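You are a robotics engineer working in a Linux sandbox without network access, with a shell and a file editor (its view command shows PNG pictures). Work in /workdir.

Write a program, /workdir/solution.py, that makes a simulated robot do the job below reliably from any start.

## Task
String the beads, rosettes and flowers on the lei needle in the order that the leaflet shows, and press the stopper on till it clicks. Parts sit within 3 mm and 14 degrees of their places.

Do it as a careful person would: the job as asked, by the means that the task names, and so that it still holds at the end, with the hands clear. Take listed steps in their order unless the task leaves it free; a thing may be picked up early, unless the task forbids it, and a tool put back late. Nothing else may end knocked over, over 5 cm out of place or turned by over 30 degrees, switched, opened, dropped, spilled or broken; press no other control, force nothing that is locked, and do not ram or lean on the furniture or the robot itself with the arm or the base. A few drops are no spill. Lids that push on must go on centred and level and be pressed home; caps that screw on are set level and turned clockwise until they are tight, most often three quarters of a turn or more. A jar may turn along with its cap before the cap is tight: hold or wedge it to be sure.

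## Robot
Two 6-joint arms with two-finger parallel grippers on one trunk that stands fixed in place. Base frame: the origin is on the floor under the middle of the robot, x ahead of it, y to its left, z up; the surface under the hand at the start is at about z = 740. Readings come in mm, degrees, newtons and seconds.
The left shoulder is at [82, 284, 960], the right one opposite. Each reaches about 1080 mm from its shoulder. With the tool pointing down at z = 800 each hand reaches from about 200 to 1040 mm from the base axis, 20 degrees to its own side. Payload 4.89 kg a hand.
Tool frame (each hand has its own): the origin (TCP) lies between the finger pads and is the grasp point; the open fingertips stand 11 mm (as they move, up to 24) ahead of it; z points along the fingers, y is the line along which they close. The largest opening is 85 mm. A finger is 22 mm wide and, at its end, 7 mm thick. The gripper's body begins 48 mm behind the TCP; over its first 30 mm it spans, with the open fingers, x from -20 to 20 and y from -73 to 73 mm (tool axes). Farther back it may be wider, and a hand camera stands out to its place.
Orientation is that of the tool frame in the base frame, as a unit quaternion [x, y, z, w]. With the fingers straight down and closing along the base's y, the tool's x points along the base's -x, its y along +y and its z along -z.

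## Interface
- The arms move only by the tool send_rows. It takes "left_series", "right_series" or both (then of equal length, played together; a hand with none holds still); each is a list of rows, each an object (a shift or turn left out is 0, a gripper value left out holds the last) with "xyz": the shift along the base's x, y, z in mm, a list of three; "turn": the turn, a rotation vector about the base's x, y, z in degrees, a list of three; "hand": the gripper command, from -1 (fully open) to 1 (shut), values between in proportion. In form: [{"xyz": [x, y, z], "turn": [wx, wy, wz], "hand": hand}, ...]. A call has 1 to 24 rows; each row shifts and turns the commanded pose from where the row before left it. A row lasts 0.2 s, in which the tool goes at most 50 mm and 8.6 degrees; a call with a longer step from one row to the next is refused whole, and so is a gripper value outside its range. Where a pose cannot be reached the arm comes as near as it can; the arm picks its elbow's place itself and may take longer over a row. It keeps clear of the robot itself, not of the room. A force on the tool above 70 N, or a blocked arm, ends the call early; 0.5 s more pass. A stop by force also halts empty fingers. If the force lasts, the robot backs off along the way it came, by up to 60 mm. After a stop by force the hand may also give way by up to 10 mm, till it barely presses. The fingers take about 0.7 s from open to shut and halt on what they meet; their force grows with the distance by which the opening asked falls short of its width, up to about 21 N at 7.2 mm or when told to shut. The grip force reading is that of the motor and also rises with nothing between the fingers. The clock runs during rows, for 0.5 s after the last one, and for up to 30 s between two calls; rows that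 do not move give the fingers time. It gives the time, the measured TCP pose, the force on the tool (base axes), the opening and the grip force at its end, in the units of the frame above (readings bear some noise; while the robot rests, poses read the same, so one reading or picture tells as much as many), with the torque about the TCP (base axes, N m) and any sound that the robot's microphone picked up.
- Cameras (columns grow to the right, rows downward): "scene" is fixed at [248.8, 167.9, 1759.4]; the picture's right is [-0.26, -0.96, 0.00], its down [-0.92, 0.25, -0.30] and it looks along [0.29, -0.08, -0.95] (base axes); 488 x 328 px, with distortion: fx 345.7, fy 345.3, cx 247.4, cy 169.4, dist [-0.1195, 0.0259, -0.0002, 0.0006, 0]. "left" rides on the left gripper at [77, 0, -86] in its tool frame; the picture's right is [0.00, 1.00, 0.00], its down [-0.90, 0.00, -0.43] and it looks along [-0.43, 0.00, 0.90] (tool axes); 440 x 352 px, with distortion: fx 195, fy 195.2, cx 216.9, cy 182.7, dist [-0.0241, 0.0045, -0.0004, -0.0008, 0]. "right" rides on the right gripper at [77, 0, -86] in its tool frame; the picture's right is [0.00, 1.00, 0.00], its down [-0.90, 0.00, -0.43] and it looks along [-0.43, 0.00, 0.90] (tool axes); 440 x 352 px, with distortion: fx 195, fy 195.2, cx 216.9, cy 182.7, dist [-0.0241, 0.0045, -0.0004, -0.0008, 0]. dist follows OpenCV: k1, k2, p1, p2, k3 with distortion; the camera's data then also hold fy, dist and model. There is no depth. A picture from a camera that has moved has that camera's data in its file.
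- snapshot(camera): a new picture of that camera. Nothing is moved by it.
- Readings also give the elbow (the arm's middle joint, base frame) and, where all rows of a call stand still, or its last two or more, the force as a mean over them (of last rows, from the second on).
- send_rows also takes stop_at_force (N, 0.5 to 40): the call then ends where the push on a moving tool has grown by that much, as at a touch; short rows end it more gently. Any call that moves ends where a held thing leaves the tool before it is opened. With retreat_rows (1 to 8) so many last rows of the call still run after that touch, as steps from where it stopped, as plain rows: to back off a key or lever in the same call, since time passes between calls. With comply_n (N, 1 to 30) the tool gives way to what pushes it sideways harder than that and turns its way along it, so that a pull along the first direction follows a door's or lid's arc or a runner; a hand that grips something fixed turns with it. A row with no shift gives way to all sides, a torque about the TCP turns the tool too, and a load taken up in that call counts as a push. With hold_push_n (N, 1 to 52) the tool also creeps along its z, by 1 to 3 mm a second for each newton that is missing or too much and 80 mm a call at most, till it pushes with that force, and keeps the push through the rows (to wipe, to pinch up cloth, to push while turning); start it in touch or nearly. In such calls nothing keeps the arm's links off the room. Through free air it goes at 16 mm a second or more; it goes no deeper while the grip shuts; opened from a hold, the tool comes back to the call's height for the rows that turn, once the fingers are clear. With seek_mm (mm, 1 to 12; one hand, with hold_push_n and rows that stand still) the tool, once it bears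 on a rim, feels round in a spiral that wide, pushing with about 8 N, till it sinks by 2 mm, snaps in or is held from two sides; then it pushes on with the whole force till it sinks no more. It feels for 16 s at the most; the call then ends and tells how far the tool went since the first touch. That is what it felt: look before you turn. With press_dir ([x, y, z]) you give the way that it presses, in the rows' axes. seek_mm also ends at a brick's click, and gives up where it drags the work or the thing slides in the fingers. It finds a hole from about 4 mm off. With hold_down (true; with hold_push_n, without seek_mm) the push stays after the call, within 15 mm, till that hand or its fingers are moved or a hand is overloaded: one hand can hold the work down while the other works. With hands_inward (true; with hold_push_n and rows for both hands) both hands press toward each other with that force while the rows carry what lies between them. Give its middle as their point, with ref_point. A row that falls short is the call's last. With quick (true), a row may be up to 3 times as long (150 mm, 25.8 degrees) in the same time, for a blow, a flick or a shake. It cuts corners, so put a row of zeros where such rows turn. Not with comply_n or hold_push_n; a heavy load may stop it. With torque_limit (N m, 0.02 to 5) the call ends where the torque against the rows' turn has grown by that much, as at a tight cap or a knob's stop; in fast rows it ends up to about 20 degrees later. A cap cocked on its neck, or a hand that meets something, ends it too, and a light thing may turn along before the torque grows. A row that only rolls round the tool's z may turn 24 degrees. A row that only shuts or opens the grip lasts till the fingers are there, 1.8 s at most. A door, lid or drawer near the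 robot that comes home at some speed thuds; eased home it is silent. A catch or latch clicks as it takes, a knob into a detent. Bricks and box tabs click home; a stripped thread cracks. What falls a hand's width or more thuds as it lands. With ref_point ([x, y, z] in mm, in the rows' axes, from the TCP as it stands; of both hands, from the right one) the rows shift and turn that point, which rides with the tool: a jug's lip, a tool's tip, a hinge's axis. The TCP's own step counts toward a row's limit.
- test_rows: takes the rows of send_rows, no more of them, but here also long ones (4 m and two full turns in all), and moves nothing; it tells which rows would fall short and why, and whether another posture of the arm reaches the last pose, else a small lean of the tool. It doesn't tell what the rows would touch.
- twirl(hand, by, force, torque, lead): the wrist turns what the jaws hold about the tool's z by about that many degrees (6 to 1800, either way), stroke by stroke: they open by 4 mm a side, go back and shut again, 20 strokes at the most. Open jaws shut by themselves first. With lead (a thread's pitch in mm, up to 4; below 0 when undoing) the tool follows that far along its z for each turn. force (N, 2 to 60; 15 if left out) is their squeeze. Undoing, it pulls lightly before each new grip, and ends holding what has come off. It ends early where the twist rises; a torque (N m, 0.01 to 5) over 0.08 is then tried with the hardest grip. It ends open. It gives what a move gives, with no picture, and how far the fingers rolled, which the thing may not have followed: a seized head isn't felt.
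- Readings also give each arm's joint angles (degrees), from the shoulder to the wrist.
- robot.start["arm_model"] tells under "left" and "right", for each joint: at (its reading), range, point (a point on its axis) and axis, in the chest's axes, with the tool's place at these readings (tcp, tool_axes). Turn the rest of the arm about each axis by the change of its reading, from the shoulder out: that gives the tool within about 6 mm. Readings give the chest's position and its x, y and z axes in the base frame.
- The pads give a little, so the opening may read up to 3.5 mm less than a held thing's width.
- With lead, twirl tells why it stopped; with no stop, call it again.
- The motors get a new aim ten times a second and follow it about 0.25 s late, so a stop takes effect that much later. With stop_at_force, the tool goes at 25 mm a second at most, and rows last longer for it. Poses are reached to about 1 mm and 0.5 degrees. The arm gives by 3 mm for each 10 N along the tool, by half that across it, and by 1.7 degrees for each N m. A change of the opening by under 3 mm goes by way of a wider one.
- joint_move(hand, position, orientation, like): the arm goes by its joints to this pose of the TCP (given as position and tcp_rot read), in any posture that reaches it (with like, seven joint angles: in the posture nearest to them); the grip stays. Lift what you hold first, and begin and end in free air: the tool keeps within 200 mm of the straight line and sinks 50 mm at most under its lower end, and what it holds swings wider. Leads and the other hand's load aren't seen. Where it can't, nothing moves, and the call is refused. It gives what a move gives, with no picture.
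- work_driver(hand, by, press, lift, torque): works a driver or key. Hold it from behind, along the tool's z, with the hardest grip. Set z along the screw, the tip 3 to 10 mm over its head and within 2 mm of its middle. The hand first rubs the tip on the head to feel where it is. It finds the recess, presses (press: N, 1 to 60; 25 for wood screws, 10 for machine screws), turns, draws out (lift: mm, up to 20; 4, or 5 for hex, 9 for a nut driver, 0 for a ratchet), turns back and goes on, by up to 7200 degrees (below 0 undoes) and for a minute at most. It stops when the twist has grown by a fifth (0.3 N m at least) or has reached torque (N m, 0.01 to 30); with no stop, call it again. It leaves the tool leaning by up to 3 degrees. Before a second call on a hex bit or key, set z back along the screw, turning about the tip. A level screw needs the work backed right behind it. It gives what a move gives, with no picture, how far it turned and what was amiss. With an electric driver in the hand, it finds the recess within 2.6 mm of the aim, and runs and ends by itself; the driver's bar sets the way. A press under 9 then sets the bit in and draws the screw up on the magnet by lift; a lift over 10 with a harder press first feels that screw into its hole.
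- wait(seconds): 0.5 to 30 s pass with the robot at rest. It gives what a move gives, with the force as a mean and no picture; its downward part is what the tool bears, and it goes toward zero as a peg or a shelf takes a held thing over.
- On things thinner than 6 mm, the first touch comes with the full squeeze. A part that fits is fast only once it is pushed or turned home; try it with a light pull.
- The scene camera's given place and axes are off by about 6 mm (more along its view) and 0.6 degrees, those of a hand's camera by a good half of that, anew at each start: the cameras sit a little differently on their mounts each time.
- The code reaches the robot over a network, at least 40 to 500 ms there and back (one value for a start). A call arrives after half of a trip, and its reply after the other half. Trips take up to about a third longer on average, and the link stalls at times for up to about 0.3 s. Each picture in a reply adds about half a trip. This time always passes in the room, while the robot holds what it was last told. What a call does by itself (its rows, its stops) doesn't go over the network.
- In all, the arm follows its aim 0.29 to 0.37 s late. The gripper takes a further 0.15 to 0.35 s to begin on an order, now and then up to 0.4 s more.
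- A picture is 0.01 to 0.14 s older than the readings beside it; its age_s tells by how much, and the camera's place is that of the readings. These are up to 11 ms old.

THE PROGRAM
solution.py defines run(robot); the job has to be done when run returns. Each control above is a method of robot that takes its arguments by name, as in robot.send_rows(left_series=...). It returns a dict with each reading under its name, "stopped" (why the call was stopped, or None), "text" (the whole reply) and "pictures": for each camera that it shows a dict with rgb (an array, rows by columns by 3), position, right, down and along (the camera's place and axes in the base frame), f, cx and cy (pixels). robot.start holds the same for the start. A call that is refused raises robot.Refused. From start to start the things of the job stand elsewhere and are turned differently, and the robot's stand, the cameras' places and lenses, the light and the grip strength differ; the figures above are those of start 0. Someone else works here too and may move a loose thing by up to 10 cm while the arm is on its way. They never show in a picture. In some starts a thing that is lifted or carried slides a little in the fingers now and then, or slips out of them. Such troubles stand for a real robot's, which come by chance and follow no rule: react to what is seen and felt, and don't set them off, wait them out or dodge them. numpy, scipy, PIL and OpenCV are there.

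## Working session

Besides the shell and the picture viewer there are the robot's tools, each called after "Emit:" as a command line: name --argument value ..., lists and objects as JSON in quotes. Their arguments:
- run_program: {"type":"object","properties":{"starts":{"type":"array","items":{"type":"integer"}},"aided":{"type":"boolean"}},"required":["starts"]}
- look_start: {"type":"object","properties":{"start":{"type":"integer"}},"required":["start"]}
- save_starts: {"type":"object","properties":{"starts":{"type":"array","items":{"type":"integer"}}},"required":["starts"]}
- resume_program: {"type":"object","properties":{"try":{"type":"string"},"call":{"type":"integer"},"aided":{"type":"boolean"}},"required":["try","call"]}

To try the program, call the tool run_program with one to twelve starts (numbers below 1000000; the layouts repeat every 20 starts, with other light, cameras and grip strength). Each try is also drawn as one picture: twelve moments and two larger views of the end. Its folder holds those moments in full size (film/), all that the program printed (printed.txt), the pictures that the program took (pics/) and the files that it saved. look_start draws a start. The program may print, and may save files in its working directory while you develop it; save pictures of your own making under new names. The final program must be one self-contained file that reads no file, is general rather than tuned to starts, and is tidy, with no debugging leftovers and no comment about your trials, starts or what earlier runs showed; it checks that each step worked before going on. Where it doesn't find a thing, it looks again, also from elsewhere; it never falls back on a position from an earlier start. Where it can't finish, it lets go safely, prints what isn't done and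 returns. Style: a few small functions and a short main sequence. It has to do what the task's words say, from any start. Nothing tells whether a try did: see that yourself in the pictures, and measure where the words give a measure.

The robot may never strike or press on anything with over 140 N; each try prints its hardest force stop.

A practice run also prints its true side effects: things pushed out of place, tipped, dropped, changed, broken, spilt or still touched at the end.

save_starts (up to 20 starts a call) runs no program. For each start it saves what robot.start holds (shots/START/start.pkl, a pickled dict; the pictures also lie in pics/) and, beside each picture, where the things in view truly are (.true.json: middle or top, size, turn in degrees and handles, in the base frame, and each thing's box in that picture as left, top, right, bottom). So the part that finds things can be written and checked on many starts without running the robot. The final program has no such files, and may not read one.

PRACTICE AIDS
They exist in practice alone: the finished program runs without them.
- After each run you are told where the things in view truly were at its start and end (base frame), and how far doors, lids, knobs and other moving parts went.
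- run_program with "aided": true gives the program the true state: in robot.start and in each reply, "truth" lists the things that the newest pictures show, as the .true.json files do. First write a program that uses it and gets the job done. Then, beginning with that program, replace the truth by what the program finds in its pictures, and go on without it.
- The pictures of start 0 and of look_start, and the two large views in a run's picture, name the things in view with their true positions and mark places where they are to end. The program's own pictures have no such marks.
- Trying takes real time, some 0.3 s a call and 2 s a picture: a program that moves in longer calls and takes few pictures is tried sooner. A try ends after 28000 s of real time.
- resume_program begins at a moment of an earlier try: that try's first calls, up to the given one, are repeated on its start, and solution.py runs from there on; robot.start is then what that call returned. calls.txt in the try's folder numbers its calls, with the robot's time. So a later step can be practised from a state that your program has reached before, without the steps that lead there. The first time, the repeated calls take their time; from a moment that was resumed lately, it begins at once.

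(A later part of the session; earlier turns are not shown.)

```bash
cd /workdir; ls; ls dev runs tmp; cat dev/base.py
```

```text
dev
lib0.py
pics
runs
shots
solution.py
start0
tmp
dev:
base.py
cal.py
collect.py

runs:
002_start1
003_start0
004_start0
005_start0
006_start0
007_start0
007_start14
007_start3
007_start7
009_start28

tmp:
geo.py
leaf.py
m_left0.png
m_left1.png
m_right0.png
m_right1.png
m_scene0.png
m_scene1.png
mo.py
mont.py
o.png
o2.png
ortho.py
"""Strings a lei strand: beads, rosettes and flowers onto an upright needle, then the stopper.

Lengths are in mm and angles in degrees, in the base frame unless a name says otherwise.
"""
from dataclasses import dataclass, field

import cv2
import numpy as np
from scipy.optimize import least_squares
from scipy.spatial.transform import Rotation

UP = np.array([0.0, 0.0, 1.0])
CAMERA = np.array([77.0, 0.0, -86.0])  # the hand camera in the tool frame
RANDOM = np.random.default_rng(0)


class Trouble(Exception):
    """A step could not be done."""


# ---------------------------------------------------------------- geometry

def unit(v):
    return v / np.maximum(np.linalg.norm(v, axis=-1, keepdims=True), 1e-9)


def heading(angle):
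    """Level unit vectors at these angles from the base's x."""
    angle = np.radians(angle)
    return np.stack([np.cos(angle), np.sin(angle), np.zeros_like(angle)], -1)


def wrap(angle, period=360.0):
    return (angle + period / 2) % period - period / 2


def at_height(point, z):
    return np.array([point[0], point[1], z], float)


def attitude(yaw, pitch=0.0):
    """Fingers down with the camera behind them; pitch swings the fingertips forward."""
    return Rotation.from_euler("ZY", [yaw, 180.0 - pitch], degrees=True)


def grid(centre, half_x, half_y, step):
    """A level grid of points; rows run along x and columns along y."""
    x, y = np.meshgrid(np.arange(-half_x, half_x + step / 2, step),
                       np.arange(-half_y, half_y + step / 2, step), indexing="ij")
    return np.stack([x, y, np.zeros_like(x)], -1) + centre


def fingertip(width):
    """How far the fingertips stand ahead of the TCP at this opening."""
    return np.sqrt(57.0 ** 2 - (width / 2 - 5.2) ** 2) - 33.0


# ---------------------------------------------------------------- pictures

class View:
    """A picture with its camera; mount is the correction (shift, turn) in the camera's axes."""

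    def __init__(self, picture, mount=np.zeros(6), width=None):
        self.picture, self.width = picture, width
        self.matrix = np.array([[picture["f"], 0, picture["cx"] - 0.5],
                                [0, picture["fy"], picture["cy"] - 0.5], [0, 0, 1]])
        self.dist = np.array(picture["dist"], float)
        self.colour = np.log(picture["rgb"].astype(np.float32) + 12)
        self.remount(mount)

    def remount(self, mount):
        axes = Rotation.from_matrix(np.array([self.picture[k] for k in ("right", "down", "along")]).T)
        self.eye = self.picture["position"] + axes.apply(mount[:3])
        self.axes = (axes * Rotation.from_rotvec(mount[3:], degrees=True)).as_matrix()

    def project(self, points):
        local = (points - self.eye) @ self.axes
        x, y = np.moveaxis(local[..., :2] / np.maximum(local[..., 2:], 1e-3), -1, 0)
        k1, k2, p1, p2, k3 = self.dist
        r = np.minimum(x * x + y * y, 3.0)
        gain = 1 + r * (k1 + r * (k2 + r * k3))
        bent = np.stack([x * gain + 2 * p1 * x * y + p2 * (r + 2 * x * x),
                         y * gain + 2 * p2 * x * y + p1 * (r + 2 * y * y)], -1)
        return bent * np.diag(self.matrix)[:2] + self.matrix[:2, 2]

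    def rays(self, pixels):
        flat = cv2.undistortPoints(np.reshape(pixels, (-1, 1, 2)), self.matrix, self.dist)[:, 0]
        return unit(np.c_[flat, np.ones(len(flat))]) @ self.axes.T

    def sample(self, image, points):
        """The image's values where a two-dimensional array of points shows."""
        pixels = np.clip(self.project(points), -9, 999).astype(np.float32)
        return cv2.remap(image, pixels, None, cv2.INTER_LINEAR)

    def unhidden(self):
        """1 where the picture shows the room, 0 where it may show the gripper."""
        mask = np.zeros(self.colour.shape[:2], np.float32)
        mask[3:-3, 3:-3] = 1
        if self.width is not None:
            gap, tip = self.width * 0.72 - 9, 203 + (85 - self.width) * -0.22
            side = np.array([(230, 262), (gap + 55, tip), (gap, tip), (gap, 290), (0, 290), (0, 360), (230, 360)])
            for sign in (1, -1):
                cv2.fillPoly(mask, [np.int32(side * (sign, 1) + (self.matrix[0, 2], 0))], 0)
        return mask


def track_texture(views, centre):
    """Pairs of views with the pixels at which both show the same spots near the table."""
    ground, maps, pairs = grid(centre, 250, 250, 1.0), [], []
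    for view in views:
        grey = view.sample(view.colour.mean(2), ground)
        grey = cv2.GaussianBlur(grey, (0, 0), 1) - cv2.GaussianBlur(grey, (0, 0), 8)
        usable = cv2.erode(np.uint8(view.sample(view.unhidden(), ground)), np.ones((21, 21)))
        maps.append((view, np.uint8(128 + 127 * np.tanh(5 * grey)), usable))
    for i, (first, a, usable_a) in enumerate(maps):
        for second, b, usable_b in maps[:i]:
            p = cv2.goodFeaturesToTrack(a, 250, 0.01, 8, mask=usable_a & usable_b, blockSize=7)
            if p is None:
                continue
            q = cv2.calcOpticalFlowPyrLK(a, b, p, None, winSize=(17, 17))[0]
            back = cv2.calcOpticalFlowPyrLK(b, a, q, None, winSize=(17, 17))[0]
            good = (np.linalg.norm(back - p, axis=2) < 0.3) & (np.linalg.norm(q - p, axis=2) < 25)
            if good.sum() >= 10:
                p, q = (ground[0, 0] + np.c_[spots[good][:, ::-1], np.zeros(good.sum())] for spots in (p, q))
                pairs.append((first, second, first.project(p), second.project(q)))
    return pairs


def calibrate(views, centre):
    """The camera's mount that makes the views agree, and the table's height as they show it."""
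    def misses(mount):
        for view in views:
            view.remount(mount)
        out = []
        for a, b, p, q in pairs:
            u, w, base = a.rays(p), b.rays(q), unit(b.eye - a.eye)
            m, n = np.cross(base, u), np.cross(base, w)
            out.append(a.matrix[0, 0] * np.sum(m * w, 1) / np.sqrt(np.sum(m * m + n * n, 1)))
        return np.concatenate(out)

    mount = np.zeros(6)
    for softness in (1.0, 0.15):
        pairs = track_texture(views, centre)
        if len(pairs) < 6:
            raise Trouble("the views show too little to calibrate a hand camera")
        mount = least_squares(misses, mount, loss="cauchy", f_scale=softness).x
    if np.median(np.abs(misses(mount))) > 0.4:
        raise Trouble("a hand camera's views do not agree")
    heights = []
    for a, b, p, q in pairs:
        u, w = a.rays(p), b.rays(q)
        n = np.cross(u, w)
        heights.extend(a.eye[2] + u[:, 2] * np.sum(np.cross(b.eye - a.eye, w) * n, 1) / np.sum(n * n, 1))
    levels = np.arange(-15, 15, 0.1) + centre[2]
    support = [np.sum(np.exp(-((np.array(heights) - z) / 0.7) ** 2)
                      + np.exp(-((np.array(heights) - z - 10.0) / 0.7) ** 2)) for z in levels]
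    return mount, levels[np.argmax(support)]


# ---------------------------------------------------------------- arms

def gripper_boxes(width):
    """Boxes (low corner, high corner) in the tool frame that enclose the hand."""
    tip, half = fingertip(width), width / 2
    return np.array([[(-11, -half - 7.5, tip - 12), (11, half + 7.5, tip)],
                     [(-11, -half - 15, tip - 36), (11, half + 15, tip - 12)],
                     [(-20, -min(half + 34, 75), -40), (20, min(half + 34, 75), tip - 36)],
                     [(-21, -74, -80), (21, 74, -35)],
                     [(-45, -60, -170), (45, 60, -78)],
                     [(-65, -65, -310), (65, 65, -170)],
                     [(30, -24, -140), (112, 24, -70)]])


def clearance(position, turn, width, obstacles):
    """The distance from the hand in this pose to the nearest obstacle point (below 0: inside)."""
    local = turn.apply(obstacles - position, inverse=True)
    boxes = gripper_boxes(width)
    beyond = np.maximum(boxes[:, :1] - local, local - boxes[:, 1:])
    return np.min(np.linalg.norm(np.maximum(beyond, 0), axis=2) + np.minimum(beyond.max(2), 0))


class Arm:
    """One arm: its readings, the pose that it was last told, and its camera."""

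    def __init__(self, robot, name):
        self.robot, self.name, self.side = robot, name, 1 if name == "left" else -1
        self.reply, self.mount, self.table, self.opening = robot.start, np.zeros(6), 740.0, 85.0
        self.aim, self.pose_angles = self.position, np.zeros(2)

    def reading(self, key):
        return self.reply[f"{self.name}_{key}"]

    @property
    def position(self):
        return np.array(self.reading("position"), float)

    @property
    def turn(self):
        return Rotation.from_quat(self.reading("tcp_rot"))

    def plan(self, target, angles=None, step=45.0, opening=None):
        """Rows that lead straight to the target, with angles = (yaw, pitch)."""
        angles = self.pose_angles if angles is None else np.array(angles, float)
        count = int(max(1, np.ceil(np.linalg.norm(target - self.aim) / step),
                        np.ceil(np.linalg.norm(angles - self.pose_angles) / 8.4)))
        turns = [attitude(*a) for a in np.linspace(self.pose_angles, angles, count + 1)]
        rows = [{"xyz": ((target - self.aim) / count).tolist(),
                 "turn": (after * before.inv()).as_rotvec(degrees=True).tolist()}
                for before, after in zip(turns, turns[1:])]
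        if opening is not None:
            rows[0]["hand"], self.opening = 1 - 2 * opening / 85, opening
        self.aim, self.pose_angles = np.array(target, float), angles
        return rows

    def send(self, rows, **options):
        for first in range(0, len(rows), 24):
            self.reply = self.robot.send_rows(**{f"{self.name}_series": rows[first:first + 24]}, **options)
            if self.reply["stopped"]:
                break
        return self.reply["stopped"]

    def look(self):
        picture = self.robot.snapshot(camera=self.name)["pictures"][self.name]
        return View(picture, self.mount, self.reading("grip_width"))
```

```bash
cd /workdir; cat dev/collect.py; cat tmp/mo.py
```

```text
import pickle
def run(robot):
    L,A=Arm(robot,'left'),Arm(robot,'right'); T={}
    def note(r):
        for t in r['truth']: T[(t['name'],tuple(t['centre']))]=t
    note(robot.start); T0=list(T.values())
    S=np.mean([t['centre'] for t in T0 if t['name']=='lei flower'],0)+[-10,227.5,0]; S[2]=740
    data={'start':{k:robot.start['pictures'][k] for k in robot.start['pictures']},'left':[],'right':[],'close':[],'needle':[]}
    def both(l,a):
        n=max(len(l),len(a))+1; l=l+[{}]*(n-len(l)); a=a+[{}]*(n-len(a))
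        for i in range(0,n,24):
            r=robot.send_rows(left_series=l[i:i+24],right_series=a[i:i+24])
            L.reply=A.reply=r
            if r['stopped']: print(r['stopped'][:100])
    for (x,y,z,yaw,pitch) in [(20,170,280,0,25),(70,170,210,0,0),(80,330,210,0,-5),(-60,200,220,0,-15),(0,230,130,50,-20),(-30,290,140,85,10),(-30,250,150,20,20),(-20,200,130,-60,0),(-40,330,210,-20,-25)]:
        both(*[a.plan(S+[x,a.side*y,z],(-a.side*yaw,pitch)) for a in (L,A)])
        for a in (L,A): data[a.name].append(a.look().picture); note(a.reply)
    for t in T.values():
        if t['name']=='lei needle stand': S[:2]=t['centre'][:2]
    data['S']=S; data['truth']=T0; data['truth2']=list(T.values())
    both(*[a.plan(S+[-80,a.side*380,260],(0,0)) for a in (L,A)])
    g=grid(np.zeros(3),150,330,10).reshape(-1,3)
    obs=np.vstack([S+[160,0,0]+np.c_[(g[:,0]+150)*.5,g[:,1],(g[:,0]+150)*.866],S+np.outer(np.arange(0,160,5),UP),grid(S+[0,0,26],160,450,15).reshape(-1,3)])
    def travel(a,p,ang):
        if min(clearance(q,attitude(*w),85,obs) for q,w in zip(np.linspace(a.aim,p,12),np.linspace(a.pose_angles,ang,12)))<6:
            rows=a.plan(at_height(a.aim,max(950,a.aim[2])))+a.plan(at_height(p,max(950,p[2])),ang)+a.plan(p)
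        else: rows=a.plan(p,ang)
        s=a.send(rows+[{}])
        if s: print(s[:100])
    def peek(a,c,yaw,ahead,side):
        R=attitude(yaw)
        for h in range(135,330,15):
            p=at_height(c,740+h)-ahead*heading(yaw)+side*heading(yaw+90)-R.apply(CAMERA)
            if clearance(p,R,85,obs)>8: break
        travel(a,p,(yaw,0)); v=a.look()
        return v.picture
    for a in (L,A):
        things=[t for t in T0 if ('bead' in t['name'] or 'stopper' in t['name']) and (t['centre'][1]>S[1])==(a is L)]
        things+=[t for t in T0 if ('rosette'==t['name'][-7:] and a is L) or ('flower' in t['name'] and a is A)][:2]
        for t in things:
            c=np.array(t['centre']); 
            yaw=max(range(-90,91,15),key=lambda y:min(clearance(at_height(c,800),attitude(y),40,obs),15)-abs(y)*.02)
            offs=[(10,0),(50,90),(50,-90),(95,0)] if 'bead' in t['name'] or 'stopper' in t['name'] else [(20,0),(85,0)]
            pics=[peek(a,c,yaw,*o) for o in offs]
            data['close'].append((a.name,t,pics,[u for u in a.reply['truth'] if u['name']==t['name']]))
        for yaw,dx,dy in ((0,0,0),(0,25,45),(0,25,-45),(-45*a.side,0,0)):
            travel(a,S+[dx,dy,200],(yaw,0)); data['needle'].append((a.name,a.look().picture))
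        travel(a,S+[-80,a.side*380,260],(0,0))
    pickle.dump(data,open('data.pkl','wb'))
import sys, cv2, numpy as np
# usage: mo.py out scale cols [rot] files...
out,sc,cols=sys.argv[1],float(sys.argv[2]),int(sys.argv[3]); fs=sys.argv[4:]
rot=False; crop=None
if fs[0]=='rot': rot=True; fs=fs[1:]
if fs[0].startswith('crop='): crop=[int(x) for x in fs[0][5:].split(',')]; fs=fs[1:]
ims=[]
for f in fs:
    im=cv2.imread(f)
    if crop: im=im[crop[1]:crop[3],crop[0]:crop[2]]
    if rot: im=im[::-1,::-1]
    im=cv2.resize(im,None,fx=sc,fy=sc,interpolation=cv2.INTER_CUBIC if sc>1 else cv2.INTER_AREA)
    cv2.putText(im,f.split('/')[-1][:-4],(3,14),0,0.5,(0,0,255),1)
    ims.append(im)
h=max(i.shape[0] for i in ims); w=max(i.shape[1] for i in ims)
ims=[cv2.copyMakeBorder(i,0,h-i.shape[0],0,w-i.shape[1],0) for i in ims]
while len(ims)%cols: ims.append(np.zeros_like(ims[0]))
cv2.imwrite(out,np.vstack([np.hstack(ims[i:i+cols]) for i in range(0,len(ims),cols)]))
```

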